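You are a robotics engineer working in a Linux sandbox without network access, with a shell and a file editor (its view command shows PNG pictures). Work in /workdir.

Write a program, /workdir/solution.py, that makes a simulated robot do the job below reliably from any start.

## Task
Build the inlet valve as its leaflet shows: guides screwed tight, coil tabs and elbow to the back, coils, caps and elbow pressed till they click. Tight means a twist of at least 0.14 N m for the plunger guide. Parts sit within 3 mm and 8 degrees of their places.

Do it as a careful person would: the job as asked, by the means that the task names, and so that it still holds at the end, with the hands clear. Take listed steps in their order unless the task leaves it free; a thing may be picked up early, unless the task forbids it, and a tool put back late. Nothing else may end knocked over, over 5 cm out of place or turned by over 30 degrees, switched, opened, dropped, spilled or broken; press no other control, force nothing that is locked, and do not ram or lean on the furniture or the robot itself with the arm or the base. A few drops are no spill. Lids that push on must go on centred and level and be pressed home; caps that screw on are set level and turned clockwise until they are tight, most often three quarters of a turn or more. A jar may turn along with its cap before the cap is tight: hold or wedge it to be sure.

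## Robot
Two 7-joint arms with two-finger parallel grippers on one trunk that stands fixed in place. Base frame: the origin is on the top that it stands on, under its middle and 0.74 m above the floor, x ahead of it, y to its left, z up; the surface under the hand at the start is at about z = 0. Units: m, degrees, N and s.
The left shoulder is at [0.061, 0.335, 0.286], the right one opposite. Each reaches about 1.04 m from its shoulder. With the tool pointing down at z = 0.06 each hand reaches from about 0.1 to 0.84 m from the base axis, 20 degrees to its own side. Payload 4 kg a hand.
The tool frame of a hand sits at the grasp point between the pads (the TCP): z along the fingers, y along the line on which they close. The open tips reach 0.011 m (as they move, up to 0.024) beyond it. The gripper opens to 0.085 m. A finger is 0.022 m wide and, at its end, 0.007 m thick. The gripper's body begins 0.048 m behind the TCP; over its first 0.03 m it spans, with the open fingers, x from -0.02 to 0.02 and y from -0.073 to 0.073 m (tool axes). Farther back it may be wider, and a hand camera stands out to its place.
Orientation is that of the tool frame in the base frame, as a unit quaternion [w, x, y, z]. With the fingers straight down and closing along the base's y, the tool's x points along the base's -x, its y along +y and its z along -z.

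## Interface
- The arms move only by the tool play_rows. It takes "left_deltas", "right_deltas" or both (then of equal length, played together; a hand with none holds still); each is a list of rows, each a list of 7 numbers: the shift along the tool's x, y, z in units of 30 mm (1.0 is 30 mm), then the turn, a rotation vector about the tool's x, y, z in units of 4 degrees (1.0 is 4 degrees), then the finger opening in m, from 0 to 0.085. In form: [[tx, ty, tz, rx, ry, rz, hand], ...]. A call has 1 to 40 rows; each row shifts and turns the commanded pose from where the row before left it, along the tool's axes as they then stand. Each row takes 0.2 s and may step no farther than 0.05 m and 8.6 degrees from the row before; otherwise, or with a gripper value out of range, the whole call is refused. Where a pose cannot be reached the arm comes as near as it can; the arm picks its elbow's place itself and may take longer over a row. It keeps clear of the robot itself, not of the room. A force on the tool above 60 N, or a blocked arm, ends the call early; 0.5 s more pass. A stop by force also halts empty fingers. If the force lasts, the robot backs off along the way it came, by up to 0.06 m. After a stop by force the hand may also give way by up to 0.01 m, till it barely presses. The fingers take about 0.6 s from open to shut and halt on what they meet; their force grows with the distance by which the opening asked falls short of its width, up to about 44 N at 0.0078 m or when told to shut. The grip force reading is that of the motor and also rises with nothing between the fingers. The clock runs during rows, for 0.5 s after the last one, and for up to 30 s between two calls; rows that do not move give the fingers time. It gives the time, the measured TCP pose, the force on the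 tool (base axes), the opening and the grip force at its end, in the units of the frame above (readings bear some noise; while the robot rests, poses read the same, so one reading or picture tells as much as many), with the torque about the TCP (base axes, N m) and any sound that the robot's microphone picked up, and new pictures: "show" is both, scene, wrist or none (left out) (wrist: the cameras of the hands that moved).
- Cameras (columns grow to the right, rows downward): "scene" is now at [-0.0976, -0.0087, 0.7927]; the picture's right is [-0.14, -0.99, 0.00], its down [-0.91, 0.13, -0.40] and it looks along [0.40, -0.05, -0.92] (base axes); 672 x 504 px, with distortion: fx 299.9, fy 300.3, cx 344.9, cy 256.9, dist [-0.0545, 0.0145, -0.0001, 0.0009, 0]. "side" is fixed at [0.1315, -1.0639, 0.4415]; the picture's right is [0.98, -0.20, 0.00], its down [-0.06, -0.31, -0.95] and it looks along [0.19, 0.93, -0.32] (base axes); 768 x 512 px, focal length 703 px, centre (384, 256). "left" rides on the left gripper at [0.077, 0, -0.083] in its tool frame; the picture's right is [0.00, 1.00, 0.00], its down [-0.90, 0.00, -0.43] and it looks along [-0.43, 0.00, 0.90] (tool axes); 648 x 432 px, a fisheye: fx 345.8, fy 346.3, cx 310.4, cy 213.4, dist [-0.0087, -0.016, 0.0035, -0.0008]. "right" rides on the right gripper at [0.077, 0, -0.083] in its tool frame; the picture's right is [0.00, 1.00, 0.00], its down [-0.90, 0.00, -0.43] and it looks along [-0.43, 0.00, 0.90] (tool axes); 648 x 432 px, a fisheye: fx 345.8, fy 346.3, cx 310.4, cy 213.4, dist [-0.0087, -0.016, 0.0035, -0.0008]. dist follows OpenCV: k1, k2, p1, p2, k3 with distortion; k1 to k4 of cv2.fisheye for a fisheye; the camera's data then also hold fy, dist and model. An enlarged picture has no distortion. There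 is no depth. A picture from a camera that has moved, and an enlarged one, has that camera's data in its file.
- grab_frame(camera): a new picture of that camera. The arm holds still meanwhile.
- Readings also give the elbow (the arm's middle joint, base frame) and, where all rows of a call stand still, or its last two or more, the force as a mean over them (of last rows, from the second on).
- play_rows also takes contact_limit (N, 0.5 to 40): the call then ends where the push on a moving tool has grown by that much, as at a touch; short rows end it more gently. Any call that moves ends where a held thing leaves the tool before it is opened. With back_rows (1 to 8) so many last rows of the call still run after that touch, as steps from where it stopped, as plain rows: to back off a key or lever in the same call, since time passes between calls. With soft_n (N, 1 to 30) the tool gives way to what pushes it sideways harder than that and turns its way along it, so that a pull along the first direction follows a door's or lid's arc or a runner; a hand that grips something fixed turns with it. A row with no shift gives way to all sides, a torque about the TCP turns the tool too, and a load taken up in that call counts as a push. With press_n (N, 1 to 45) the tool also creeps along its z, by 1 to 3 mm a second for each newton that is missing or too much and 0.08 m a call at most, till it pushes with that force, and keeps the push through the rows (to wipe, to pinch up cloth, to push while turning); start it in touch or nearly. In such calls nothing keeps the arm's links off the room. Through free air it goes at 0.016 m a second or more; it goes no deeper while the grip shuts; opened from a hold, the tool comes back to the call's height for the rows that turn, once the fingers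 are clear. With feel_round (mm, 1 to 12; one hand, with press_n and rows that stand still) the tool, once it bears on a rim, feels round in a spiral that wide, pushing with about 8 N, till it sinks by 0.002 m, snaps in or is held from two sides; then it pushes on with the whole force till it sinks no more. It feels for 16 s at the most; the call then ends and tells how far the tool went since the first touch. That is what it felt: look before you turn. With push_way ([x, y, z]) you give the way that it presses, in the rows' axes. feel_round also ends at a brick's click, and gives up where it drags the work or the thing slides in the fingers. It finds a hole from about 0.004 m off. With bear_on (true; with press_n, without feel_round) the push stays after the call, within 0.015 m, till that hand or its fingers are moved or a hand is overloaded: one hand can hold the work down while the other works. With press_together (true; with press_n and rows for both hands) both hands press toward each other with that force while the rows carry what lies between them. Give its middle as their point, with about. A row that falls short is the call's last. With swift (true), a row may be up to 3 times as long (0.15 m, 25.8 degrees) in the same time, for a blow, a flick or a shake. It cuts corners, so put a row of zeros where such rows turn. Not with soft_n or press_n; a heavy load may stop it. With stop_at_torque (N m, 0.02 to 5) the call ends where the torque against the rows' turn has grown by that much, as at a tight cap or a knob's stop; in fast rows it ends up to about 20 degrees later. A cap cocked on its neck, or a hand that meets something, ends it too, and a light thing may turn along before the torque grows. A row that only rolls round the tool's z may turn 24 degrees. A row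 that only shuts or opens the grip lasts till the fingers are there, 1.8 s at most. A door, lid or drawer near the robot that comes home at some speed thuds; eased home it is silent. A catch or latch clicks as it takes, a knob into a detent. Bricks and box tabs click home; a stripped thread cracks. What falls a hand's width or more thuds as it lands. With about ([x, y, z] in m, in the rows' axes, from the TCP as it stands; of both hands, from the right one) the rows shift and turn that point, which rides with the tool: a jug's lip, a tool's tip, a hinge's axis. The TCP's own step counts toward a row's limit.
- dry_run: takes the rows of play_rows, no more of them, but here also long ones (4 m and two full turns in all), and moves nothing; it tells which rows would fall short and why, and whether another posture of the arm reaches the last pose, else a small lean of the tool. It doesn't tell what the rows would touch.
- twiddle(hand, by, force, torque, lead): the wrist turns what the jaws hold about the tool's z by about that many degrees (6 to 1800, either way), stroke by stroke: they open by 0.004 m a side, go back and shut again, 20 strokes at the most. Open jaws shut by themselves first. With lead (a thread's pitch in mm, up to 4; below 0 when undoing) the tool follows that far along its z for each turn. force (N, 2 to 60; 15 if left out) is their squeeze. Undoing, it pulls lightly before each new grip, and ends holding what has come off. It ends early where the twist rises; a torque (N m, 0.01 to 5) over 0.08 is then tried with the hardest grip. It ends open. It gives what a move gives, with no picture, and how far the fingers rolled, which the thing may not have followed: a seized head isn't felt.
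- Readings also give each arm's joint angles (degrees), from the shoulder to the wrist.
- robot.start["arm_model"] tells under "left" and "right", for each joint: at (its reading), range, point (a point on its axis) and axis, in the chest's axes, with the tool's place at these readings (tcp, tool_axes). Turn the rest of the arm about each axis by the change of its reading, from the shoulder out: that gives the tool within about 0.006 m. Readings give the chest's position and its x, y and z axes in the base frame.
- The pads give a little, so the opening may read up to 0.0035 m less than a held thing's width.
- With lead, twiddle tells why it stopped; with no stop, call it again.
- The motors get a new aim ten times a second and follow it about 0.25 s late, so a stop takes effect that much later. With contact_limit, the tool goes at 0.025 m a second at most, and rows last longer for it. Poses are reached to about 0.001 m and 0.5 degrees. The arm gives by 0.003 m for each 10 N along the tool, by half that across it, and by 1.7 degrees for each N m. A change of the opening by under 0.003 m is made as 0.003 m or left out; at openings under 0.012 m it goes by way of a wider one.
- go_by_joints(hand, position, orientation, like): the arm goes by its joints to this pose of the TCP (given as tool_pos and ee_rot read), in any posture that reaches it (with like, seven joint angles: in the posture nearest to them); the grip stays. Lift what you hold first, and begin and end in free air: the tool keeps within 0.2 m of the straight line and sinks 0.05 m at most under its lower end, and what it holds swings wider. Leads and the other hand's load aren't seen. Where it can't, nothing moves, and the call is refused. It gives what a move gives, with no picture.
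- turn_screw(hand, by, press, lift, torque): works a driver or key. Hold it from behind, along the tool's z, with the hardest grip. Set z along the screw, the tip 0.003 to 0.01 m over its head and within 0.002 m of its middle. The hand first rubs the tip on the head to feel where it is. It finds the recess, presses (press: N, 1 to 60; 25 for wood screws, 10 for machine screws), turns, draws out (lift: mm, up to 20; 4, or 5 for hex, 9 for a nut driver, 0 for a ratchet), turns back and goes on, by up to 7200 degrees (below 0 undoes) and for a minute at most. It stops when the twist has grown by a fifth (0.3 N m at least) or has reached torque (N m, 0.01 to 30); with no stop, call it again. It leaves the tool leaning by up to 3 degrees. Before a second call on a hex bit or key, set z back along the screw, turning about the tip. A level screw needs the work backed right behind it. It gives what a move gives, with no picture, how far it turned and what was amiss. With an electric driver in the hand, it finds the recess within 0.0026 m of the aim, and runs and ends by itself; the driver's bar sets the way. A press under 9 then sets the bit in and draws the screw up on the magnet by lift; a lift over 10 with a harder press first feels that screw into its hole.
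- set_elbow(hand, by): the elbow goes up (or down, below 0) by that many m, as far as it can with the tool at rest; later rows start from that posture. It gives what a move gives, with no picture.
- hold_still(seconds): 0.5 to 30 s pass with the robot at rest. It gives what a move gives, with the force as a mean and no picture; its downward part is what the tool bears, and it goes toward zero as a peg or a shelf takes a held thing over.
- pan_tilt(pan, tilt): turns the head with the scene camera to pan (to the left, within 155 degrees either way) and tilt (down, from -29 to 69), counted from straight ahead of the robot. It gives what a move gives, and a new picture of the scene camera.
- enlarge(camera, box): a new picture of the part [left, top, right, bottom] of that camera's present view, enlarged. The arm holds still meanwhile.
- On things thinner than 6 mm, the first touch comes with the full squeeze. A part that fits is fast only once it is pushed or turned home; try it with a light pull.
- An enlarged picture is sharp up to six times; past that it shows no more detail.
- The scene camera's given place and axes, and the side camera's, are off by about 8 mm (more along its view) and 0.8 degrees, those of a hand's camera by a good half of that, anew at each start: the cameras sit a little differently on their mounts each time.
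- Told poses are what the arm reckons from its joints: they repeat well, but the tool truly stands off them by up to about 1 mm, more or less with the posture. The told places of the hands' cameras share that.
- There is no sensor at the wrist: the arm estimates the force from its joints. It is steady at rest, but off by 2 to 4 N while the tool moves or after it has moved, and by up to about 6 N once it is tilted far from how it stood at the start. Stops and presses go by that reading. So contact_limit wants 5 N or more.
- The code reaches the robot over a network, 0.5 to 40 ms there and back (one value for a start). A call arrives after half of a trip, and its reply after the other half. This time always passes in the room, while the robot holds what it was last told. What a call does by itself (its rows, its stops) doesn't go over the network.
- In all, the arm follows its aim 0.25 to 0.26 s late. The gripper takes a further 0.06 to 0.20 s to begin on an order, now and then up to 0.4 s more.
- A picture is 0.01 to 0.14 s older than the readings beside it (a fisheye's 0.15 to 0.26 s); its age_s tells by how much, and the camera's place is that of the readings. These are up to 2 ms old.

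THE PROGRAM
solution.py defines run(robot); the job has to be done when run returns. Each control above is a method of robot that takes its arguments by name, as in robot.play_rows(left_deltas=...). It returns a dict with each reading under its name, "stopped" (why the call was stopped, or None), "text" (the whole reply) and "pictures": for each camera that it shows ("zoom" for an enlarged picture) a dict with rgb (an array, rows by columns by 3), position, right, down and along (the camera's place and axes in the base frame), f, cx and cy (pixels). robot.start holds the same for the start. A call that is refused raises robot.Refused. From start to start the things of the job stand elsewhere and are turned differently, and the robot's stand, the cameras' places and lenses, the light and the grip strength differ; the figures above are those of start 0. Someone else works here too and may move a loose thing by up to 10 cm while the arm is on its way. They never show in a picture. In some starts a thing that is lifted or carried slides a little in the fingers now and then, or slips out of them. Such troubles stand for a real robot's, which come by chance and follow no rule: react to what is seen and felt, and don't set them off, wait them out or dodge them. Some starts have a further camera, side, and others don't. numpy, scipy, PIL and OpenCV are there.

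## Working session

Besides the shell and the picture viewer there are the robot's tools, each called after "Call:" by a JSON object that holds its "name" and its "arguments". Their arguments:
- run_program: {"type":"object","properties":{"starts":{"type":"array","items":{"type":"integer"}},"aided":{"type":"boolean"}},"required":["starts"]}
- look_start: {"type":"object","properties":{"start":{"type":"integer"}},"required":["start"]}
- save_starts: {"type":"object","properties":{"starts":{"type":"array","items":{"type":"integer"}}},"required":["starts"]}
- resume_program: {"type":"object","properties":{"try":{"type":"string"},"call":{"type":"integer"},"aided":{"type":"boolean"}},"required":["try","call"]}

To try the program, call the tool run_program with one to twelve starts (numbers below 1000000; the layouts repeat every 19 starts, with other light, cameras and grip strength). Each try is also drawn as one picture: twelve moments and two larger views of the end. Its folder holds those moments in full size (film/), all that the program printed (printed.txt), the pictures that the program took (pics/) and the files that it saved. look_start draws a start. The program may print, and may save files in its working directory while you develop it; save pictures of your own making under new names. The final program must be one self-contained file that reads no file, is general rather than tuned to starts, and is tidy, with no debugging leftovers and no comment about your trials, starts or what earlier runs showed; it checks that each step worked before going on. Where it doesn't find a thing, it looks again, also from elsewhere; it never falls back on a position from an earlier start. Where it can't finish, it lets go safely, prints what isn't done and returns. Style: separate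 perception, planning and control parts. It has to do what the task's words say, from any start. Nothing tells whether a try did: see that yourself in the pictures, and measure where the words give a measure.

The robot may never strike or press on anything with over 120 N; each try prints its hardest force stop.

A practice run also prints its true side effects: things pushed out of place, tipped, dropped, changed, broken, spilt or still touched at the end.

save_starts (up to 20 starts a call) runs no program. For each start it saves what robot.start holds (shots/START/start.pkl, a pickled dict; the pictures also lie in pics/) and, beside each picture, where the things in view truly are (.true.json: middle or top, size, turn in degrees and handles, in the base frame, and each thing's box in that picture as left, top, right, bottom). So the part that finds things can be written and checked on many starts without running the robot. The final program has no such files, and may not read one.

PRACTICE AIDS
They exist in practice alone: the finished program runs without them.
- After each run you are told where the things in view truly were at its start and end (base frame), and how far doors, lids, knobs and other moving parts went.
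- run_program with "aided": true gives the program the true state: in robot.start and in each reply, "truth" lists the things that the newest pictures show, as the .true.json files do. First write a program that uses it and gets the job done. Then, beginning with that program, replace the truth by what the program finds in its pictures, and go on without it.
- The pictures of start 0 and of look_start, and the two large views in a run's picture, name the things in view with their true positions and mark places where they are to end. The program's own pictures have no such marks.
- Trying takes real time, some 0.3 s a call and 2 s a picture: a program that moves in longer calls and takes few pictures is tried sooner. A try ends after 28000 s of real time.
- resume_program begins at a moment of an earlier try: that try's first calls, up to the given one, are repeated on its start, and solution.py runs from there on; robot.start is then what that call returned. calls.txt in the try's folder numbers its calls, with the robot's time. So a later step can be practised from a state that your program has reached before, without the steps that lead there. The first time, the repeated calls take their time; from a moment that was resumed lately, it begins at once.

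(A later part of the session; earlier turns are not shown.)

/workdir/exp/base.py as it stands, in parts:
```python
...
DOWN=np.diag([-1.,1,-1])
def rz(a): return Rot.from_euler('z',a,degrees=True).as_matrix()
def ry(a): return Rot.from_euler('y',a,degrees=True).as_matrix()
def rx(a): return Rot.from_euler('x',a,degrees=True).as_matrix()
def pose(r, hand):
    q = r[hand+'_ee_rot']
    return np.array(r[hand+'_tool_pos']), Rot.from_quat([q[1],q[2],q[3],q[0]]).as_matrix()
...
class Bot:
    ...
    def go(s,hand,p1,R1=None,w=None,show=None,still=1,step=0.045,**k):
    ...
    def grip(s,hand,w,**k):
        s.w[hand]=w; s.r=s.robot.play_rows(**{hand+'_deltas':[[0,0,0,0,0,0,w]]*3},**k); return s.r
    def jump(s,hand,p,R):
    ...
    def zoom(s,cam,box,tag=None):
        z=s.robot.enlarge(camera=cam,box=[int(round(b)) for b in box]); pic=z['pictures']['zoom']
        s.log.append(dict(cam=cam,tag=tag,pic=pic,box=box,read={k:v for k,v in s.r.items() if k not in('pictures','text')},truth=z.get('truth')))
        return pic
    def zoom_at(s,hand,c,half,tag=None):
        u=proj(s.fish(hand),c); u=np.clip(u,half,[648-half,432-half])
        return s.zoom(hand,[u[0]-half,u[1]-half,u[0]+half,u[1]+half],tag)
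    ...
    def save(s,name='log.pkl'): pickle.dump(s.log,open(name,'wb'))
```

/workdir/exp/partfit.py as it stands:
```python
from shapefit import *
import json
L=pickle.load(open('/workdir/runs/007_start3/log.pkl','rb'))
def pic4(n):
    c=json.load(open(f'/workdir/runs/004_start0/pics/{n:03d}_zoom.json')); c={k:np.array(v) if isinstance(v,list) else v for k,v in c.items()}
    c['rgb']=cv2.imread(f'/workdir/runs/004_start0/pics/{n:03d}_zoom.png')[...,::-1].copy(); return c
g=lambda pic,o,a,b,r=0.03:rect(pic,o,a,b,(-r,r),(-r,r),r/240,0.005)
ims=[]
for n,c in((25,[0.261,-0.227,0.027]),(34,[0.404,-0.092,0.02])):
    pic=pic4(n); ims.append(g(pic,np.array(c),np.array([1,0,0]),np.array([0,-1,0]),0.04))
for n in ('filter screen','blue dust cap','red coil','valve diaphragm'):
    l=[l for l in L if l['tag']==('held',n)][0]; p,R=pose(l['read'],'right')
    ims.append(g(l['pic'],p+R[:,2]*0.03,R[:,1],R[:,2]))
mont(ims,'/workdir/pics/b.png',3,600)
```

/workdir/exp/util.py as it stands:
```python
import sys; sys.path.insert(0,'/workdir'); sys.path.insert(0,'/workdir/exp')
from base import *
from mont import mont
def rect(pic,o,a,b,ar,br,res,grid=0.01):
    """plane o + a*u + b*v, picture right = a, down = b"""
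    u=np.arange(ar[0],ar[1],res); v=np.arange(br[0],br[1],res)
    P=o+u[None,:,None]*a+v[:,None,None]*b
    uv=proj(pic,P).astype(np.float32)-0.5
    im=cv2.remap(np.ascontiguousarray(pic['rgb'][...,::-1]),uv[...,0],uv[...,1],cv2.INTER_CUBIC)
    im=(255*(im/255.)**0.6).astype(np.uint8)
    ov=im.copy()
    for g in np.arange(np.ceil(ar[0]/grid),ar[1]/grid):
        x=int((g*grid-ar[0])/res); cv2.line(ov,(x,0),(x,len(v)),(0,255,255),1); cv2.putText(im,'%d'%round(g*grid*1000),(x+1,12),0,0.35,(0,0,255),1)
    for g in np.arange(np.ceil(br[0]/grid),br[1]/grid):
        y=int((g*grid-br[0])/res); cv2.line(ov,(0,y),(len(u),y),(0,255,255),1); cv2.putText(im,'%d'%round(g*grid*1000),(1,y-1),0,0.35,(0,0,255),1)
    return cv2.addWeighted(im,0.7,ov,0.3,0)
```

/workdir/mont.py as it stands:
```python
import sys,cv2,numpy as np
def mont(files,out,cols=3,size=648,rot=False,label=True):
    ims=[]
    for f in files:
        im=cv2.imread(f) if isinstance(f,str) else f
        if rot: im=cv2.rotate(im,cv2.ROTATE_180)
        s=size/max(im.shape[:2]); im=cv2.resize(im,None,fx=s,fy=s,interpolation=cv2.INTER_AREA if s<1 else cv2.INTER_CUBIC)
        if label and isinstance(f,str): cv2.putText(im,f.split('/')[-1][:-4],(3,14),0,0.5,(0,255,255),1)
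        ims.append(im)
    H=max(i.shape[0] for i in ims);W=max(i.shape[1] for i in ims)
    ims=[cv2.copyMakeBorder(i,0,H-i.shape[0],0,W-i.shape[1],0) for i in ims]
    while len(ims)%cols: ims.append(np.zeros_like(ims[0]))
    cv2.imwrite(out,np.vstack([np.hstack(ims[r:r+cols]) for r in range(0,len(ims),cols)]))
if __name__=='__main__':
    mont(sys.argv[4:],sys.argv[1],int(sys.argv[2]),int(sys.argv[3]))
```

View /workdir/start0/pics/000_scene.png

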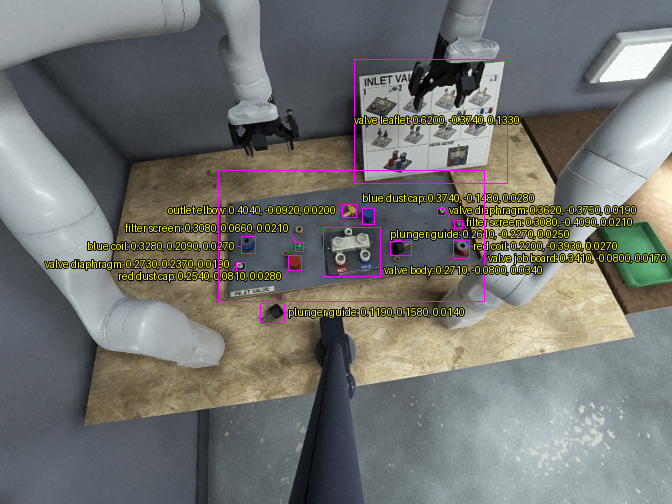

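```bash
cd /workdir && ls shots/0 shots/0/pics && python3 - <<'E'
import json,glob
for s in range(19):
    things={}
    allt=[]
    for f in sorted(glob.glob(f'shots/{s}/pics/*.true.json')):
        d=json.load(open(f))
        d=d if isinstance(d,list) else d.get('things',d)
        for t in d:
            k=(t['name'],tuple(t.get('centre',t.get('top',[]))))
            things[k]=t
    print('S',s,len(things), ' | '.join(f"{k[0].replace('valve ','').replace('filter ','').replace('dust ','').replace('plunger guide','guide').replace('outlet ','')[:9]} {k[1][0]*1000:.0f},{k[1][1]*1000:.0f},{k[1][2]*1000:.0f}"+(f" t{t['tilt']}" if t.get('tilt') else '') for k,t in sorted(things.items()) if 'leaflet' not in k[0] and 'board' not in k[0]))
E
```

```text
shots/0:
pics
start.pkl

shots/0/pics:
000_left.json
000_left.png
000_left.true.json
000_right.json
000_right.png
000_right.true.json
000_scene.json
000_scene.png
000_scene.true.json
000_side.json
000_side.png
000_side.true.json
S 0 16 blue coil 328,209,27 | blue cap 374,-148,28 | screen 308,-409,21 | screen 308,66,21 | elbow 404,-92,20 t90 | guide 119,158,14 t106 | guide 261,-227,25 t107 | red coil 220,-393,27 | red cap 254,81,28 | steel plu 160,-281,15 | steel plu 329,266,26 | body 271,-80,34 | diaphragm 273,237,19 | diaphragm 362,-375,19
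S 1 16 blue coil 426,-41,27 | blue cap 299,-361,28 | screen 310,276,21 | screen 401,-225,21 | elbow 451,134,20 t90 | guide 260,122,25 t107 | guide 282,-172,25 t107 | red coil 150,-317,16 | red cap 164,111,17 | steel plu 166,-135,4 t90 | steel plu 312,220,26 | body 271,-30,34 | diaphragm 259,273,19 | diaphragm 333,-130,19
S 2 16 blue coil 432,58,27 | blue cap 286,-178,28 | screen 335,-262,21 | screen 433,241,21 | elbow 398,141,20 t90 | guide 107,-136,14 t106 | guide 161,151,14 t106 | red coil 276,-59,27 | red cap 237,211,28 | steel plu 149,35,15 | steel plu 290,403,26 | body 271,70,34 | diaphragm 137,240,8 | diaphragm 367,-92,19
S 3 16 blue coil 293,330,27 | blue cap 352,-115,28 | screen 387,50,21 | screen 403,-58,21 | elbow 367,279,20 t90 | guide 114,-160,14 t106 | guide 154,230,14 t107 | red coil 282,-116,27 | red cap 130,117,17 | steel plu 264,-269,26 | steel plu 394,108,26 | body 271,20,34 | diaphragm 165,-65,8 | diaphragm 346,-249,19
S 4 16 blue coil 406,-34,27 | blue cap 365,-392,28 | screen 331,229,21 | screen 425,-195,21 | elbow 399,122,20 t90 | guide 141,248,14 t107 | guide 144,-420,14 t106 | red coil 150,-217,16 | red cap 140,-90,17 | steel plu 233,69,26 | steel plu 370,22,26 | body 271,-80,34 | diaphragm 174,175,13 t47 | diaphragm 288,-344,19
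S 5 16 blue coil 365,203,27 | blue cap 346,-395,28 | screen 376,-310,21 | screen 399,28,21 | elbow 374,138,20 t90 | guide 137,-134,14 t106 | guide 165,14,18 t90 | red coil 147,-396,16 | red cap 152,-14,17 | steel plu 155,-209,15 | steel plu 311,270,26 | body 271,-80,34 | diaphragm 192,-206,19 | diaphragm 375,-212,19
S 6 16 blue coil 375,297,27 | blue cap 342,-273,28 | screen 389,-229,21 | screen 446,154,21 | elbow 391,225,20 t90 | guide 159,76,14 t107 | guide 180,-264,18 t91 | red coil 153,-120,16 | red cap 129,185,17 | steel plu 149,1,15 | steel plu 290,111,26 | body 271,20,34 | diaphragm 185,244,19 | diaphragm 374,-93,19
S 7 16 blue coil 386,165,27 | blue cap 287,-396,28 | screen 335,-221,21 | screen 407,-13,21 | elbow 376,-71,20 t90 | guide 138,-160,14 t106 | guide 142,199,14 t106 | red coil 152,-342,16 | red cap 185,253,28 | steel plu 222,-263,26 | steel plu 462,63,26 | body 271,-80,34 | diaphragm 130,-19,8 | diaphragm 372,-312,19
S 8 16 blue coil 380,-48,27 | blue cap 381,-287,28 | screen 379,180,21 | screen 385,-225,21 | elbow 358,13,20 t90 | guide 183,133,18 t90 | guide 255,-273,25 t106 | red coil 197,-360,27 | red cap 149,273,17 | steel plu 242,151,26 | steel plu 375,289,26 | body 271,-30,34 | diaphragm 165,18,8 | diaphragm 305,-319,19
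S 9 16 blue coil 416,93,27 | blue cap 388,-260,28 | screen 319,173,21 | screen 417,-66,21 | elbow 374,297,20 t90 | guide 165,313,14 t106 | guide 175,-299,21 t124 | red coil 155,-31,16 | red cap 144,175,16 t89 | steel plu 165,-104,4 t90 | steel plu 336,236,26 | body 271,20,34 | diaphragm 160,251,9 t109 | diaphragm 379,-171,19
S 10 16 blue coil 431,291,27 | blue cap 415,-24,28 | screen 310,321,21 | screen 349,-256,21 | elbow 311,260,20 t90 | guide 143,1,14 t106 | guide 239,386,25 t106 | red coil 266,-205,27 | red cap 146,328,16 t90 | steel plu 169,-160,15 | steel plu 364,277,26 | body 271,70,34 | diaphragm 151,280,9 t108 | diaphragm 364,-96,19
S 11 16 blue coil 438,111,27 | blue cap 351,-232,28 | screen 300,-85,21 | screen 401,195,21 | elbow 412,46,20 t90 | guide 125,70,14 t106 | guide 141,-21,14 t106 | red coil 275,-170,27 | red cap 153,383,16 t90 | steel plu 265,231,26 | steel plu 349,353,26 | body 271,70,34 | diaphragm 144,312,8 | diaphragm 365,-115,19
S 12 16 blue coil 381,260,27 | blue cap 366,-217,28 | screen 369,45,21 | screen 389,-83,21 | elbow 407,163,20 t90 | guide 108,-236,14 t106 | guide 229,205,25 t106 | red coil 288,-89,27 | red cap 140,267,17 | steel plu 185,-119,26 | steel plu 356,6,26 | body 271,20,34 | diaphragm 162,30,8 | diaphragm 363,-157,19
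S 13 16 blue coil 357,350,27 | blue cap 353,-242,28 | screen 306,-320,21 | screen 366,267,21 | elbow 427,194,20 t90 | guide 171,-240,18 t90 | guide 172,334,18 t91 | red coil 235,-193,27 | red cap 134,-45,17 | steel plu 152,87,15 | steel plu 383,199,26 | body 271,20,34 | diaphragm 217,212,19 | diaphragm 305,-228,19
S 14 16 blue coil 427,-79,27 | blue cap 413,-170,28 | screen 310,-279,21 | screen 400,160,21 | elbow 424,11,20 t90 | guide 149,172,14 t107 | guide 161,-37,14 t106 | red coil 152,-169,16 | red cap 263,257,28 | steel plu 154,92,15 | steel plu 319,55,26 | body 271,-80,34 | diaphragm 205,102,19 | diaphragm 332,-359,19
S 15 16 blue coil 408,-50,27 | blue cap 424,-158,28 | screen 331,-198,21 | screen 465,48,21 | elbow 386,135,20 t90 | guide 128,153,14 t106 | guide 175,-417,18 t91 | red coil 142,-309,13 t90 | red cap 212,240,28 | steel plu 261,-342,26 | steel plu 416,-119,26 | body 271,-80,34 | diaphragm 202,117,19 | diaphragm 287,-384,19
S 16 16 blue coil 314,319,27 | blue cap 433,-50,28 | screen 310,-168,21 | screen 383,39,21 | elbow 376,293,20 t90 | guide 116,188,14 t106 | guide 142,-112,14 t106 | red coil 237,-303,27 | red cap 279,145,28 | steel plu 131,99,15 | steel plu 334,232,26 | body 271,20,34 | diaphragm 203,-113,19 | diaphragm 339,-304,19
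S 17 16 blue coil 415,-69,27 | blue cap 394,-276,28 | screen 339,-409,21 | screen 455,40,21 | elbow 323,240,20 t90 | guide 243,248,27 t101 | guide 285,-263,25 t107 | red coil 148,-213,16 t44 | red cap 237,59,28 | steel plu 128,-96,15 | steel plu 318,132,26 | body 271,-80,34 | diaphragm 136,191,8 | diaphragm 296,-416,19
S 18 16 blue coil 441,208,27 | blue cap 361,-164,28 | screen 346,-19,21 | screen 408,345,21 | elbow 439,128,20 t90 | guide 171,155,18 t91 | guide 258,-214,25 t107 | red coil 266,-152,27 | red cap 135,257,17 | steel plu 153,-198,15 | steel plu 314,452,26 | body 271,120,34 | diaphragm 141,-34,8 | diaphragm 401,18,19
```

```bash
cd /workdir && cat exp/e5.py && ls exp runs pics | head -120 && cat exp/shapefit.py | head -120
```

```text
def run(robot):
    b=Bot(robot)
    T=robot.start['truth']; get=lambda n:sorted([t for t in T if t['name']==n],key=lambda t:t['centre'][1])
    b.jump('left',[0.4,0.4,0.26],rz(180)@DOWN)
    c=np.array(get('valve body')[0]['centre'])*[1,1,0]+[0,0,0.011]
    for yaw,pitch,d in ((180,25,0.17),(180,-15,0.16),(100,-15,0.16),(-90,-10,0.16)):
        p,R=b.view_pose(c+[0.005,0,0.04],yaw,pitch,d)
        if b.jump('right',p,R):
            b.zoom_at('right',c+[0,0,0.03],170,('valve',yaw,pitch))
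            for o in([0.016,-0.034,0.04],[-0.032,-0.034,0.035],[0.048,0,0.03]): b.zoom_at('right',c+o,54,('socket',yaw,pitch))
    for name,yaw in(('outlet elbow',-90),('plunger guide',90)):
        c=np.array(get(name)[0]['centre'])
        for dy,pitch in((0,25),(0,-10),(80,-10),(-80,-10)):
            p,R=b.view_pose(c,(yaw+dy) if name[0]=='o' else 180+dy,pitch,0.19)
            if b.jump('right',p,R): b.zoom_at('right',c,70,(name,yaw+dy,pitch))
    b.jump('right',[0.35,-0.2,0.2],rz(180)@DOWN)
    S=np.array([0.33,-0.08,0.22])
    p,R=b.view_pose(S,-90,-64.5,0.2)
    b.jump('left',p,R)
    for name,w,depth,yaw in(('filter screen',0.015,0.007,180),('blue dust cap',0.033,0.012,180),('red coil',0.032,0.012,171+90),('valve diaphragm',0.014,0.008,180),('steel plunger',0.008,0.012,180)):
        t=get(name)[0]; c=np.array(t['centre']); top=t['foot_top_z'][1]
        R=rz(yaw)@DOWN; g=np.array([c[0],c[1],top-depth+0.024])
        b.jump('right',g+[0,0,0.12],R); b.go('right',g+[0,0,0.05],R,w+0.025)
        b.zoom_at('right',c,70,('pre',name))
        b.go('right',g,R,contact_limit=15); b.grip('right',max(w-0.003,0.0)); print(name,b.r['right_width'],b.r['right_grasp_force'],b.r['right_ft_force'])
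        b.go('right',g+[0,0,0.12],R)
        b.zoom('right',[230,190,390,350],('inhand',name))
        for Rs in (rz(270)@DOWN,rx(35)@rz(270)@DOWN,rx(-30)@rz(270)@DOWN):
            b.jump('right',S-Rs[:,2]*0.03,Rs); b.zoom_at('left',S,54,('held',name))
        b.jump('right',g+[0,0,0.12],R); b.go('right',g+[0,0,0.02],R); b.go('right',g,R,contact_limit=10); b.grip('right',w+0.02); b.go('right',g+[0,0,0.12],R)
        print(name,b.r['t'])
    b.save()
exp:
base.py
e3.py
e4.py
e5.py
partfit.py
partfit2.py
shapefit.py
util.py
valve.pkl
valve2.pkl
valve3.pkl
valvefit.py
valvefit2.py
valvefit3.py

pics:
a.png
b.png
coil.png
m0.png
m1.png
screen.png

runs:
002_start9
003_start0
004_start0
005_start0
006_start3
007_start3
import sys; sys.path.insert(0,'/workdir/exp')
from util import *
for f in ('0_head','a_geometry','c_views'): exec(open(f'/workdir/src/{f}.py').read())
from scipy.spatial import cKDTree
def draw(view,model,in_cam,scale=1,col=(0,255,0),im=None):
    if im is None:
        im=cv2.resize(np.ascontiguousarray(view.rgb[...,::-1]),None,fx=scale,fy=scale,interpolation=cv2.INTER_CUBIC); im=(255*(im/255.)**0.7).astype(np.uint8)
    s=Sighting(view,model,in_cam,0.001)
    w=s.match(np.zeros(len(s.points)),0.00025)[1]/np.maximum(s.lengths,1e-6)
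    for u,k in zip(s.pixels,w): cv2.circle(im,tuple(np.rint(((u+0.5)*scale-0.5)*16).astype(int)),14,col if k>0.4 else (255,0,255),-1,cv2.LINE_AA,4)
    return im
def shape_fit(views,build,params,free,poses_for,loose,x,reaches,sig=1.5):
    """jointly fits shape params (dict, mm) and pose unknowns"""
    params=dict(params); loose=np.array(loose,float); p0=dict(params)
    for reach in reaches:
        m=build(params); poses=poses_for(x); alt=[build({**params,k:params[k]+0.2}) for k in free]
        nud=[poses_for(x+1e-5*a) for a in np.eye(len(x))]
        S=[];J=[]
        for i,v in enumerate(views):
            s=Sighting(v,m,poses[i],reach); eye=inverse(poses[i])[:3,3]
            cols=[s.moved(o[i])/1e-5 for o in nud]
            for a in alt:
                P,D=(np.vstack(c) for c in zip(*[so.lines(eye,a.step) for so in a.solids]))
                P0,D0=(np.vstack(c) for c in zip(*[so.lines(eye,m.step) for so in m.solids]))
                j0=cKDTree(P0).query(s.points)[1]
                if len(P)==len(P0): Q=P[j0]; d=D[j0]
                else:
                    j=cKDTree(np.hstack([P,0.003*np.abs(D)])).query(np.hstack([s.points,0.003*np.abs(D0[j0])]))[1]; Q=P[j]; d=D[j]
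                e=Q-s.points; d=unit(d+D0[j0]*np.sign(np.sum(d*D0[j0],1))[:,None]); e-=d*np.sum(e*d,1)[:,None]; e[np.linalg.norm(e,axis=1)>0.0005]=0
                cols.append(np.sum((v.pixels(carry(poses[i],s.points+e))-s.pixels)*s.normals,1)/0.2)
            S.append(s);J.append(np.stack(cols,1))
        lo=np.r_[loose,[sig]*len(free)]; cur=np.r_[x,[params[k]-p0[k] for k in free]]; ch=np.zeros(len(lo))
        for sp in reach*np.array([0.6,0.6,0.5,0.4,0.3,0.3]):
            N=np.diag(lo**-2.);g=-(cur+ch)/lo**2
            for s,j in zip(S,J):
                gap,w=s.match(j@ch,sp); w=w/max(3*sp*s.scale,2)**2; N=N+j.T@(j*w[:,None]); g=g+j.T@(w*gap)
            ch+=1.3*np.linalg.solve(N,g)
        x=x+ch[:len(x)]
        for k,c in zip(free,ch[len(x):]): params[k]+=c
    sd=np.sqrt(np.diag(np.linalg.inv(N)))[len(x):]
    print({k:'%.2f(%.2f)'%(params[k],s) for k,s in zip(free,sd)})
    return params,x
```

```bash
cd /workdir && python3 - <<'E'
import pickle,cv2,numpy as np
from mont import mont
L=pickle.load(open('runs/007_start3/log.pkl','rb'))
print([(i,l['tag']) for i,l in enumerate(L)])
idx=[0,1,2,3,16,17,20,21,24,25,26,29,30,31,34,35,36,39,40,41]
mont([L[i]['pic']['rgb'][...,::-1].copy() for i in idx if i<len(L)],'pics/a.png',5,320)
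E
```

```text
[(0, ('valve', 180, 25)), (1, ('socket', 180, 25)), (2, ('socket', 180, 25)), (3, ('socket', 180, 25)), (4, ('valve', 180, -15)), (5, ('socket', 180, -15)), (6, ('socket', 180, -15)), (7, ('socket', 180, -15)), (8, ('valve', 100, -15)), (9, ('socket', 100, -15)), (10, ('socket', 100, -15)), (11, ('socket', 100, -15)), (12, ('valve', -90, -10)), (13, ('socket', -90, -10)), (14, ('socket', -90, -10)), (15, ('socket', -90, -10)), (16, ('outlet elbow', -90, 25)), (17, ('outlet elbow', -10, -10)), (18, ('plunger guide', 170, -10)), (19, ('pre', 'filter screen')), (20, ('inhand', 'filter screen')), (21, ('held', 'filter screen')), (22, ('held', 'filter screen')), (23, ('held', 'filter screen')), (24, ('pre', 'blue dust cap')), (25, ('inhand', 'blue dust cap')), (26, ('held', 'blue dust cap')), (27, ('held', 'blue dust cap')), (28, ('held', 'blue dust cap')), (29, ('pre', 'red coil')), (30, ('inhand', 'red coil')), (31, ('held', 'red coil')), (32, ('held', 'red coil')), (33, ('held', 'red coil')), (34, ('pre', 'valve diaphragm')), (35, ('inhand', 'valve diaphragm')), (36, ('held', 'valve diaphragm')), (37, ('held', 'valve diaphragm')), (38, ('held', 'valve diaphragm')), (39, ('pre', 'steel plunger')), (40, ('inhand', 'steel plunger')), (41, ('held', 'steel plunger')), (42, ('held', 'steel plunger')), (43, ('held', 'steel plunger'))]
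```

View /workdir/pics/a.png

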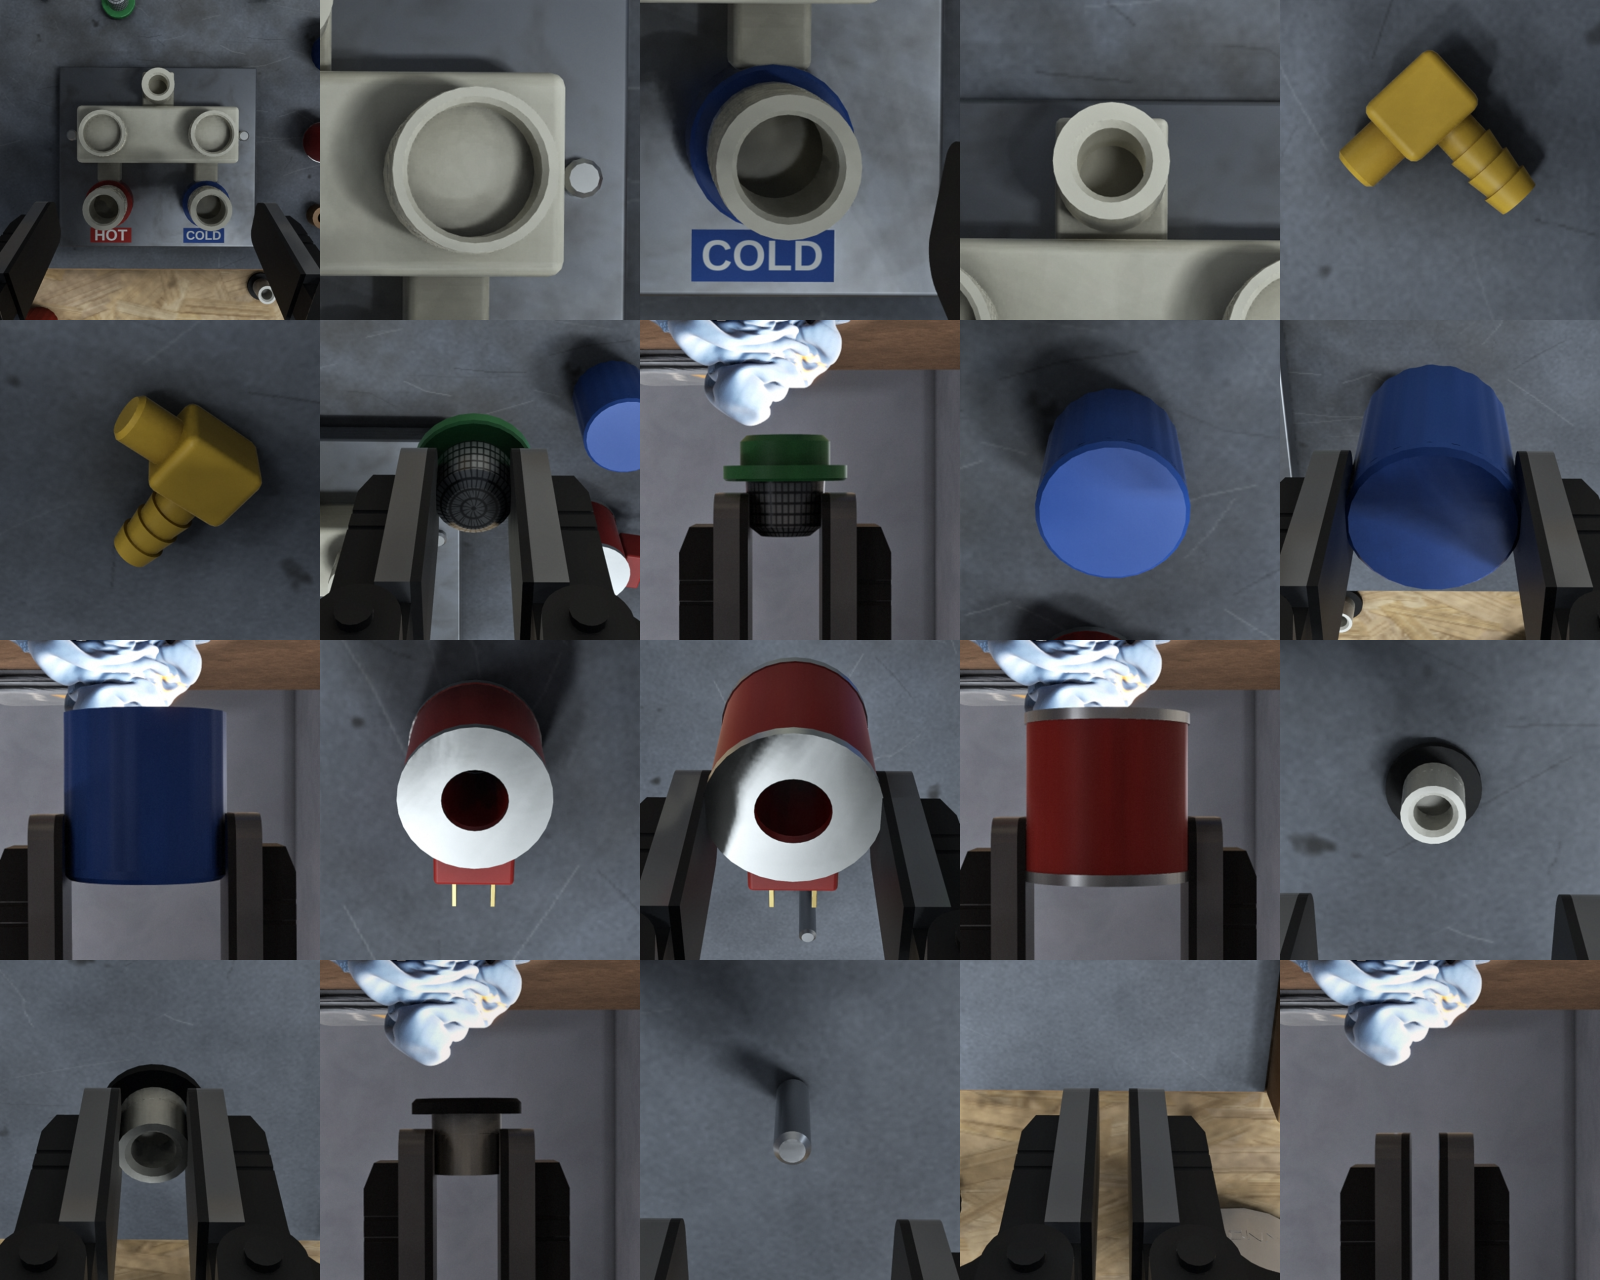

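```bash
cd /workdir && cat exp/util.py && python3 - <<'E'
import pickle
st=pickle.load(open('shots/0/start.pkl','rb'))
import json
for t in json.load(open('shots/0/pics/000_scene.true.json')): print(t)
E
ls runs/004_start0/pics | head -50; cat exp/partfit2.py | head -80
```

```text
import sys; sys.path.insert(0,'/workdir'); sys.path.insert(0,'/workdir/exp')
from base import *
from mont import mont
def rect(pic,o,a,b,ar,br,res,grid=0.01):
    """plane o + a*u + b*v, picture right = a, down = b"""
    u=np.arange(ar[0],ar[1],res); v=np.arange(br[0],br[1],res)
    P=o+u[None,:,None]*a+v[:,None,None]*b
    uv=proj(pic,P).astype(np.float32)-0.5
    im=cv2.remap(np.ascontiguousarray(pic['rgb'][...,::-1]),uv[...,0],uv[...,1],cv2.INTER_CUBIC)
    im=(255*(im/255.)**0.6).astype(np.uint8)
    ov=im.copy()
    for g in np.arange(np.ceil(ar[0]/grid),ar[1]/grid):
        x=int((g*grid-ar[0])/res); cv2.line(ov,(x,0),(x,len(v)),(0,255,255),1); cv2.putText(im,'%d'%round(g*grid*1000),(x+1,12),0,0.35,(0,0,255),1)
    for g in np.arange(np.ceil(br[0]/grid),br[1]/grid):
        y=int((g*grid-br[0])/res); cv2.line(ov,(0,y),(len(u),y),(0,255,255),1); cv2.putText(im,'%d'%round(g*grid*1000),(1,y-1),0,0.35,(0,0,255),1)
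    return cv2.addWeighted(im,0.7,ov,0.3,0)
time_s
things
000_left.json
000_left.png
000_right.json
000_right.png
000_scene.json
000_scene.png
000_side.json
000_side.png
003_right.json
003_right.png
005_zoom.json
005_zoom.png
006_right.json
006_right.png
007_zoom.json
007_zoom.png
008_right.json
008_right.png
009_zoom.json
009_zoom.png
010_right.json
010_right.png
012_zoom.json
012_zoom.png
013_right.json
013_right.png
014_zoom.json
014_zoom.png
015_right.json
015_right.png
016_zoom.json
016_zoom.png
017_right.json
017_right.png
018_zoom.json
018_zoom.png
019_right.json
019_right.png
021_zoom.json
021_zoom.png
022_right.json
022_right.png
023_zoom.json
023_zoom.png
024_right.json
024_right.png
025_zoom.json
025_zoom.png
026_right.json
026_right.png
exec(open('partfit.py').read().split('g=lambda')[0])
def T_(pts,place=None): return Turned([(r,z,'w') for r,z in pts],place)
B={
'screen':(lambda p:Model([T_([(0,0),(p['r0']-p['c'],0),(p['r0'],p['c']),(p['r0'],p['z1']),(p['r1'],p['z1']),(p['r1'],p['z2']),(p['r2'],p['z2']),(p['r3'],p['z3']),(p['r4'],20),(0,20)])],MM),dict(r0=8.9,c=1,z1=6,r1=12.25,z2=9,r2=7.75,r3=7,z3=17.5,r4=5.3)),
'cap':(lambda p:Model([T_([(p['ri'],0),(p['r'],0),(p['r'],33-p['c']),(p['r']-p['c2'],33),(0,33),(0,31),(p['ri'],31)])],MM),dict(ri=13.7,r=16.3,c=1,c2=0.8)),
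'coil':(lambda p:Model([T_([(p['rc'],0),(p['r'],0),(p['r'],p['t']),(p['r']-0.3,p['t']+0.01),(p['r']-0.3,32-p['t']),(p['r'],32.01-p['t']),(p['r'],32),(p['ri'],32),(p['ri'],p['zc'])]),Block((12,-p['w'],p['b0']),(p['bx'],p['w'],p['b1']),rounding=0.7)]+[Block((p['bx'],s*p['py']-.4,p['p0']),(p['px'],s*p['py']+.4,p['p1'])) for s in(-1,1)],MM),dict(rc=8.4,r=16.1,t=2,ri=6.9,zc=1.5,w=8.5,b0=16,b1=29,bx=22.5,py=4.3,p0=20,p1=26,px=30.5)),
'diaphragm':(lambda p:Model([T_([(0,0),(p['r']-p['c'],0),(p['r'],p['c']),(p['r'],p['t']),(p['ro'],p['t']),(p['ro'],15),(p['ri']+p['k'],15),(p['ri'],15-p['k']),(p['ri'],p['f']),(0,p['f'])])],MM),dict(r=10.9,c=0.7,t=3,ro=6.6,ri=4.2,k=0.9,f=7)),
'guide':(lambda p:Model([T_([(p['ri'],0),(p['r'],0),(p['r'],p['h']),(p['r2'],p['h']+.01),(p['r2'],p['h2']),(p['rs'],p['h2']),(p['rs'],58-p['c']),(p['rs']-p['c'],58),(0,58),(0,19),(p['ri'],19)])],MM),dict(ri=15,r=17.6,h=19.5,r2=17,h2=22,rs=6.5,c=1.5)),
'elbow':(lambda p:Model([Block((-p['w'],-9,p['z0']),(p['w'],9,34),rounding=p['rr']),T_([(0,0),(p['r']-p['c'],0),(p['r'],p['c']),(p['r'],p['z0']+1),(0,p['z0']+1)]),
   T_([(0,8),(p['a'],8)]+[q for i in range(3) for q in((p['a'],p['e']-(3-i)*p['l']),(p['b'],p['e']-(3-i)*p['l']+.01))]+[(p['a'],p['e']),(0,p['e'])],shift(0,0,p['zb']*MM)@turn('y',90))],MM),dict(w=9,z0=12,rr=2,r=5.9,c=1,a=5,b=6.1,e=32,l=6,zb=25)),
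}
he=small_move([.0009,-.0018,.0024,-.0047,.0042,-.004])
def held(name,z):
    out=[]
    for l in L:
        if l['tag'][1]!=name: continue
        p,R=pose(l['read'],'right'); v=View(l['pic'],he if l['cam']=='right' else None)
        if l['tag'][0]=='pre':
            t=[t for t in l['truth'] if t['name']==name]; t=min(t,key=lambda t:np.linalg.norm(np.array(t['centre'])-p)); T=shift(*t['centre'][:2],0.011)@turn('z',YAW)
        else: T=frame(R,p)@shift(0,0,z)@turn('y',180)@turn('z',180)
        out.append((v,inverse(v.pose)@T))
    return out
ims=[]
for key in sys.argv[1:]:
    build,P=B[key]; YAW=171+90-180+180
    if key=='screen': S=held('filter screen',0.037)
    if key=='cap': S=held('blue dust cap',0.045)
    if key=='diaphragm': S=held('valve diaphragm',0.031)
    if key=='coil':
        YAW=171+90-180; S=held('red coil',0.044); S=[(v,T if i==0 else T@turn('z',180)) for i,(v,T) in enumerate(S)]
        S=[(v,T@turn('z',180)) for v,T in S]
        for n in(21,23): v=View(pic4(n)); S.append((v,inverse(v.pose)@shift(0.218,-0.387,0.011)@turn('z',109+90)))
    if key=='guide':
        T=shift(0.255,-0.225,0.0255)@turn('z',-68)@turn('y',107)@shift(0,0,-0.029); S=[(View(pic4(n)),T) for n in(25,27)]
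        S=[(v,inverse(v.pose)@T) for v,T in S]
    if key=='elbow':
        T=shift(0.404+.0185,-0.092-.0055,0.02)@turn('z',113)@turn('x',-90); S=[(View(pic4(n)),T) for n in(34,37)]
        S=[(v,inverse(v.pose)@T) for v,T in S]
    views=[v for v,T in S]; poses=[]; m=build(P)
    for v,T in S:
        best=None
        for d in itertools.product((-.003,0,.003),repeat=2):
          for yaw in((0,90,180,270) if key=='coil' and d==(0,0) else (0,)):
            T1=shift(*d,0)@T@turn('z',yaw); C=shift(0,0,.015)
            x,s=fit_edges([(v,m)],lambda x:[T1@C@small_move(x)@inverse(C)],[.003]*3+[.05,.05,.1],[.005,.003,.002,.001,.0006])
            if best is None or s[0]>best[0]: best=(s[0],T1@C@small_move(x)@inverse(C))
        poses.append(best[1]); print(key,round(best[0],2),end=' ')
    pf=lambda x:[T@small_move(x[6*i:6*i+6]) for i,T in enumerate(poses)]
    P,x=shape_fit(views,build,P,list(P),pf,([.003]*3+[.05]*3)*len(views),np.zeros(6*len(views)),[.001,.0008,.0006,.0005,.0004,.0004],sig=1.5)
    ims+=[draw(v,build(P),T) for v,T in zip(views,pf(x))][:4 if key!='coil' else 7]
mont(ims,'/workdir/pics/%s.png'%sys.argv[1],4,420)
```

```bash
cd /workdir && cat > exp/e6.py <<'E'
def run(robot):
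    b=Bot(robot)
    T=robot.start['truth']
    def near(name,p): return min([t for t in T if t['name']==name],key=lambda t:np.linalg.norm(np.array(t['centre'][:2])-p))
    V=np.array(near('valve body',(0,0))['centre'])*[1,1,0]+[0,0,0.011]
    print(near('valve body',(0,0)))
    def say(tag,h):
        r=b.r; print('##',tag,'t',r['t'],r[h+'_tool_pos'],'F',r[h+'_ft_force'],'M',r[h+'_wrist_torque'],'w',r[h+'_width'],r[h+'_grasp_force'],'stop',r['stopped'],{k:v for k,v in r.items() if not k.startswith(('left_','right_')) and k not in('t','text','pictures','truth','stopped','chest position','chest axes','head pan, tilt')})
    def tr(name):
        z=robot.grab_frame(camera='scene'); print([(t['centre'],t.get('tilt'),t.get('yaw'),t['foot_top_z']) for t in z['truth'] if t['name']==name])
    def still(h,n,**k):
        b.r=robot.play_rows(**{h+'_deltas':[[0,0,0,0,0,0,b.w[h]]]*n},**k)
    def pick(h,c,R,w,tip):
        g=np.array(c)-R[:,2]*tip
        b.grip(h,w+0.016); b.jump(h,g-R[:,2]*0.06+[0,0,0.1],R); b.go(h,g-R[:,2]*0.05,R); b.go(h,g,R,contact_limit=15); b.grip(h,0.0); say('picked',h)
        b.go(h,g+[0,0,0.13],R); return g
    def insert(h,g,R,name,force,lead=0.015):
        b.go(h,g+[0,0,0.1],R); b.go(h,g+[0,0,lead],R,still=2); say('over '+name,h); b.zoom(h,[200,150,420,370],('over',name))
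        b.go(h,g-[0,0,0.002],R,contact_limit=6,step=0.005); say('touch; aim %.4f'%g[2],h)
        still(h,8,press_n=force); say('pressed',h); print(b.r['text'][:600]); b.zoom(h,[200,150,420,370],('in',name))
    def leave(h,w):
        p,R=pose(b.r,h); b.grip(h,w+0.012); b.go(h,p-R[:,2]*0.05,R); b.zoom(h,[200,120,420,340],('left',''));  b.go(h,p-R[:,2]*0.05+[0,0,0.08],R)
    def poke(h,top,name,force):
        R=rz(180)@DOWN; g=np.array(top)+[0,0,0.0236]
        b.grip(h,0.0); b.jump(h,g+[0,0,0.08],R); b.go(h,g+[0,0,0.012],R); b.go(h,g-[0,0,0.003],R,contact_limit=6); say('poke touch; aim %.4f'%g[2],h)
        for f in force: still(h,8,press_n=f); say('poke %s %d'%(name,f),h)
        b.go(h,g+[0,0,0.1],R); tr(name)
    R0=rz(180)@DOWN
    b.jump('left',[0.4,0.3,0.26],R0)
    # elbow
    E=np.eye(4); E[:3,:3]=rz(113)@rx(-90); E[:3,3]=[0.4225,-0.0975,0.020]
    G=np.eye(4); a=np.radians(35)
    z=np.array([0,np.cos(a),-np.sin(a)]); y=np.array([1.,0,0]); x=np.cross(y,z)
    if (E[:3,:3]@x)[2]>0: x,y=-x,-y
    G[:3,:3]=np.stack([x,y,z],1); G[:3,3]=np.array([0.0116,0,0.025])-z*0.0215+z*0.0
    W=E@G; print(W)
    pick('right',W[:3,3],W[:3,:3],0.0412,0.0)
    b.zoom('right',[200,150,420,370],('inhand','elbow'))
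    F=np.eye(4); F[:3,3]=V+[0.048,0,0.025]; W=F@G
    b.jump('right',W[:3,3]+[0,0,0.1],W[:3,:3])
    b.go('right',W[:3,3]+[0,0,0.016],W[:3,:3],still=2); b.zoom('right',[200,150,420,370],('over','elbow')); tr('outlet elbow')
    b.go('right',W[:3,3],W[:3,:3],contact_limit=6,step=0.004); say('elbow touch; aim %.4f'%W[2,3],'right'); tr('outlet elbow')
    leave('right',0.041); tr('outlet elbow')
    poke('right',V+[0.048,0,0.059],'outlet elbow',(15,30,45))
    seat=V+[0.016,-0.034,0]; inlet=V+[-0.032,-0.034,0]
    c=np.array(near('valve diaphragm',(0.36,-0.37))['centre']); c[2]=0.011+0.006
    pick('right',c,R0,0.014,0.024); insert('right',seat+[0,0,0.041+0.006+0.024],R0,'diaphragm',10); leave('right',0.014); tr('valve diaphragm')
    b.jump('right',[0.4,-0.3,0.26],R0)
    c=np.array(near('steel plunger',(0.33,0.27))['centre']); c[2]=0.011+0.018
    pick('left',c,R0,0.008,0.024); insert('left',seat+[0,0,0.048+0.018+0.024],R0,'plunger',10); leave('left',0.008); tr('steel plunger')
    b.jump('left',[0.4,0.3,0.26],R0)
    E=np.eye(4); E[:3,:3]=rz(-68)@ry(107); E[:3,3]=np.array([0.255,-0.225,0.0255])-E[:3,2]*0.029
    a=np.radians(18); z=np.array([np.cos(a),0,-np.sin(a)]); y=np.array([0,1.,0]); x=np.cross(y,z)
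    if x[2]<0: x,y=-x,-y
    G[:3,:3]=np.stack([x,y,z],1); G[:3,3]=np.array([0,0,0.042])-z*0.024+z*0.003
    W=E@G; print(W)
    pick('right',W[:3,3],W[:3,:3],0.013,0.0); b.zoom('right',[170,120,450,400],('inhand','guide'))
    F=np.eye(4); F[:3,:3]=rz(80); F[:3,3]=[0.44,-0.24,0.011]; W=F@G
    b.jump('right',W[:3,3]+[0,0,0.12],W[:3,:3]); b.go('right',W[:3,3]+[0,0,0.015],W[:3,:3]); b.go('right',W[:3,3]-[0,0,0.002],W[:3,:3],contact_limit=6); say('guide down; aim %.4f'%W[2,3],'right')
    leave('right',0.013); tr('plunger guide')
    b.jump('right',[0.4,-0.25,0.2],R0); b.zoom_at('right',[0.44,-0.24,0.04],80,('stand','guide'))
    b.save()
E
cat exp/base.py exp/e6.py > solution.py
```

```text
(no output)
```

Call:
{"name": "run_program", "arguments": {"starts": [0], "aided": true}}

```text
start 0: the program ran to its end; ended at 131 s after 83 calls; force stops 0; side effects: none; picture: runs/008_start0/film.png
truly, at the start (base frame, m): valve diaphragm middle [0.273, 0.237, 0.019], turned -95.0 degrees; steel plunger middle [0.16, -0.281, 0.015], turned 48.0 degrees; filter screen middle [0.308, 0.066, 0.021], turned -56.0 degrees; valve diaphragm middle [0.362, -0.375, 0.019], turned 84.0 degrees; steel plunger middle [0.329, 0.266, 0.026], turned -127.0 degrees; filter screen middle [0.308, -0.409, 0.021], turned -177.0 degrees; plunger guide middle [0.119, 0.158, 0.014], turned 165.0 degrees; red coil middle [0.22, -0.393, 0.027], turned 109.0 degrees; red dust cap middle [0.254, 0.081, 0.028], turned 127.0 degrees; plunger guide middle [0.261, -0.227, 0.025], turned -69.0 degrees; blue coil middle [0.328, 0.209, 0.027], turned 95.0 degrees; blue dust cap middle [0.374, -0.148, 0.028], turned -80.0 degrees; outlet elbow middle [0.404, -0.092, 0.02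], turned 104.0 degrees; valve leaflet middle [0.62, -0.374, 0.133], turned -89.0 degrees; valve job board middle [0.341, -0.08, 0.017], turned -90.0 degrees; valve body middle [0.271, -0.08, 0.034], turned -90.0 degrees
truly, at the end (base frame, m): valve diaphragm middle [0.273, 0.237, 0.019], turned -95.0 degrees; steel plunger middle [0.16, -0.281, 0.015], turned 48.0 degrees; filter screen middle [0.308, 0.066, 0.021], turned -56.0 degrees; valve diaphragm middle [0.287, -0.114, 0.059], turned 83.0 degrees; steel plunger middle [0.287, -0.114, 0.073], turned -125.0 degrees; filter screen middle [0.308, -0.409, 0.021], turned -177.0 degrees; plunger guide middle [0.119, 0.158, 0.014], turned 165.0 degrees; red coil middle [0.22, -0.393, 0.027], turned 109.0 degrees; red dust cap middle [0.254, 0.081, 0.028], turned 127.0 degrees; plunger guide middle [0.44, -0.239, 0.04], turned -87.0 degrees; blue coil middle [0.328, 0.209, 0.027], turned 95.0 degrees; blue dust cap middle [0.374, -0.148, 0.028], turned -80.0 degrees; outlet elbow middle [0.404, -0.092, 0.02], turned 104.0 degrees; valve job board middle [0.341, -0.08, 0.017], turned -90.0 degrees; valve leaflet middle [0.62, -0.374, 0.133], turned -89.0 degrees; valve body middle [0.271, -0.08, 0.034], turned -90.0 degrees
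ol got
## touch; aim 0.1010 t 92.7 [0.2867, -0.1146, 0.1051] F [-1.1, 0.3, 1.3] M [0.0, -0.24, -0.06] w 0.0081 43.5 stop stopped in row 5 (left hand): the force on the tool changed by as much as was asked; the commanded pose now lies on the row's line, as far along as the tool got {"left joints allow a turn about the tool's z of": [290.0, -160.0], 'stopped in row 5 (left hand)': "the force on the tool changed by as much as was asked; the commanded pose now lies on the row's line, as far along as the tool got"}
## pressed t 94.8 [0.2868, -0.1148, 0.1051] F [-2.0, 2.8, 10.1] M [0.09, -0.21, -0.06] w 0.0081 43.7 stop None {"left joints allow a turn about the tool's z of": [290.0, -160.0]}
t: 94.8
left_tool_pos: [0.2868, -0.1148, 0.1051]
left_ee_rot: [0.001, 1.0, 0.0, 0.0]
left_ft_force: [-2.0, 2.8, 10.1]
left_mean force: [-2.01, 2.62, 9.28]
left_wrist_torque: [0.09, -0.21, -0.06]
left_width: 0.0081
left_grasp_force: 43.7
left_joint angles: [56.1, 38.6, -10.7, 92.0, 8.7, 50.1, -70.0]
left_elbow: [0.2109, 0.116, 0.6151]
right_tool_pos: [0.3998, -0.3, 0.2598]
right_ee_rot: [0.0, 1.0, -0.002, -0.001]
right_ft_force: [-0.9, 0.3, -0.7]
right_mean force: [-0.9, 0.34, -0.83]
right_wrist_torque: [0.06, -0.19, -0.06]
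right_width: 0.0255
right_grasp_force: 0.0
right_joint angles: [4.6, 7.
[([0.16, -0.281, 0.015], 0, 48.0, [0.0, 0.03]), ([0.287, -0.114, 0.073], 0, -125.0, [0.058, 0.088])]
[[ 0.3069 -0.9272 -0.2149  0.2642]
 [-0.7595 -0.3746  0.5318 -0.2477]
 [-0.5736  0.     -0.8192  0.0389]
 [ 0.      0.      0.      1.    ]]
## picked t 111.8 [0.2644, -0.2474, 0.0398] F [-0.6, 0.0, -1.6] M [0.32, -0.26, -0.19] w 0.0127 43.8 stop None {"right joints allow a turn about the tool's z of": [200.0, -320.0]}
refused right [ 0.437 -0.26   0.179] [-30.  46.   6. 118. 116. -83. -13.] it found no way there; nothing moved
refused right [ 0.437 -0.26   0.179] [-52.  50. -25. 117. -53.  64. 155.] it found no way there; nothing moved
refused right [ 0.437 -0.26   0.179] [-13.  50.  31. 118. 111. -99.  -6.] it found no way there; nothing moved
refused right [ 0.437 -0.26   0.179] [-62.  56. -42. 116. -42.  54. 144.] it found no way there; nothing moved
NOJUMP right [ 0.4365 -0.2597  0.1795]
## guide down; aim 0.0595 t 119.6 [0.4364, -0.2597, 0.0571] F [1.2, 1.6, -0.7] M [0.23, 0.14, -0.19] w 0.0127 43.4 stop None {"right joints allow a turn about the tool's z of": [360.0, -110.0]}
[([0.119, 0.158, 0.014], 106, 165.0, [-0.016, 0.043]), ([0.44, -0.239, 0.04], 0, -87.0, [0.011, 0.069])]
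```

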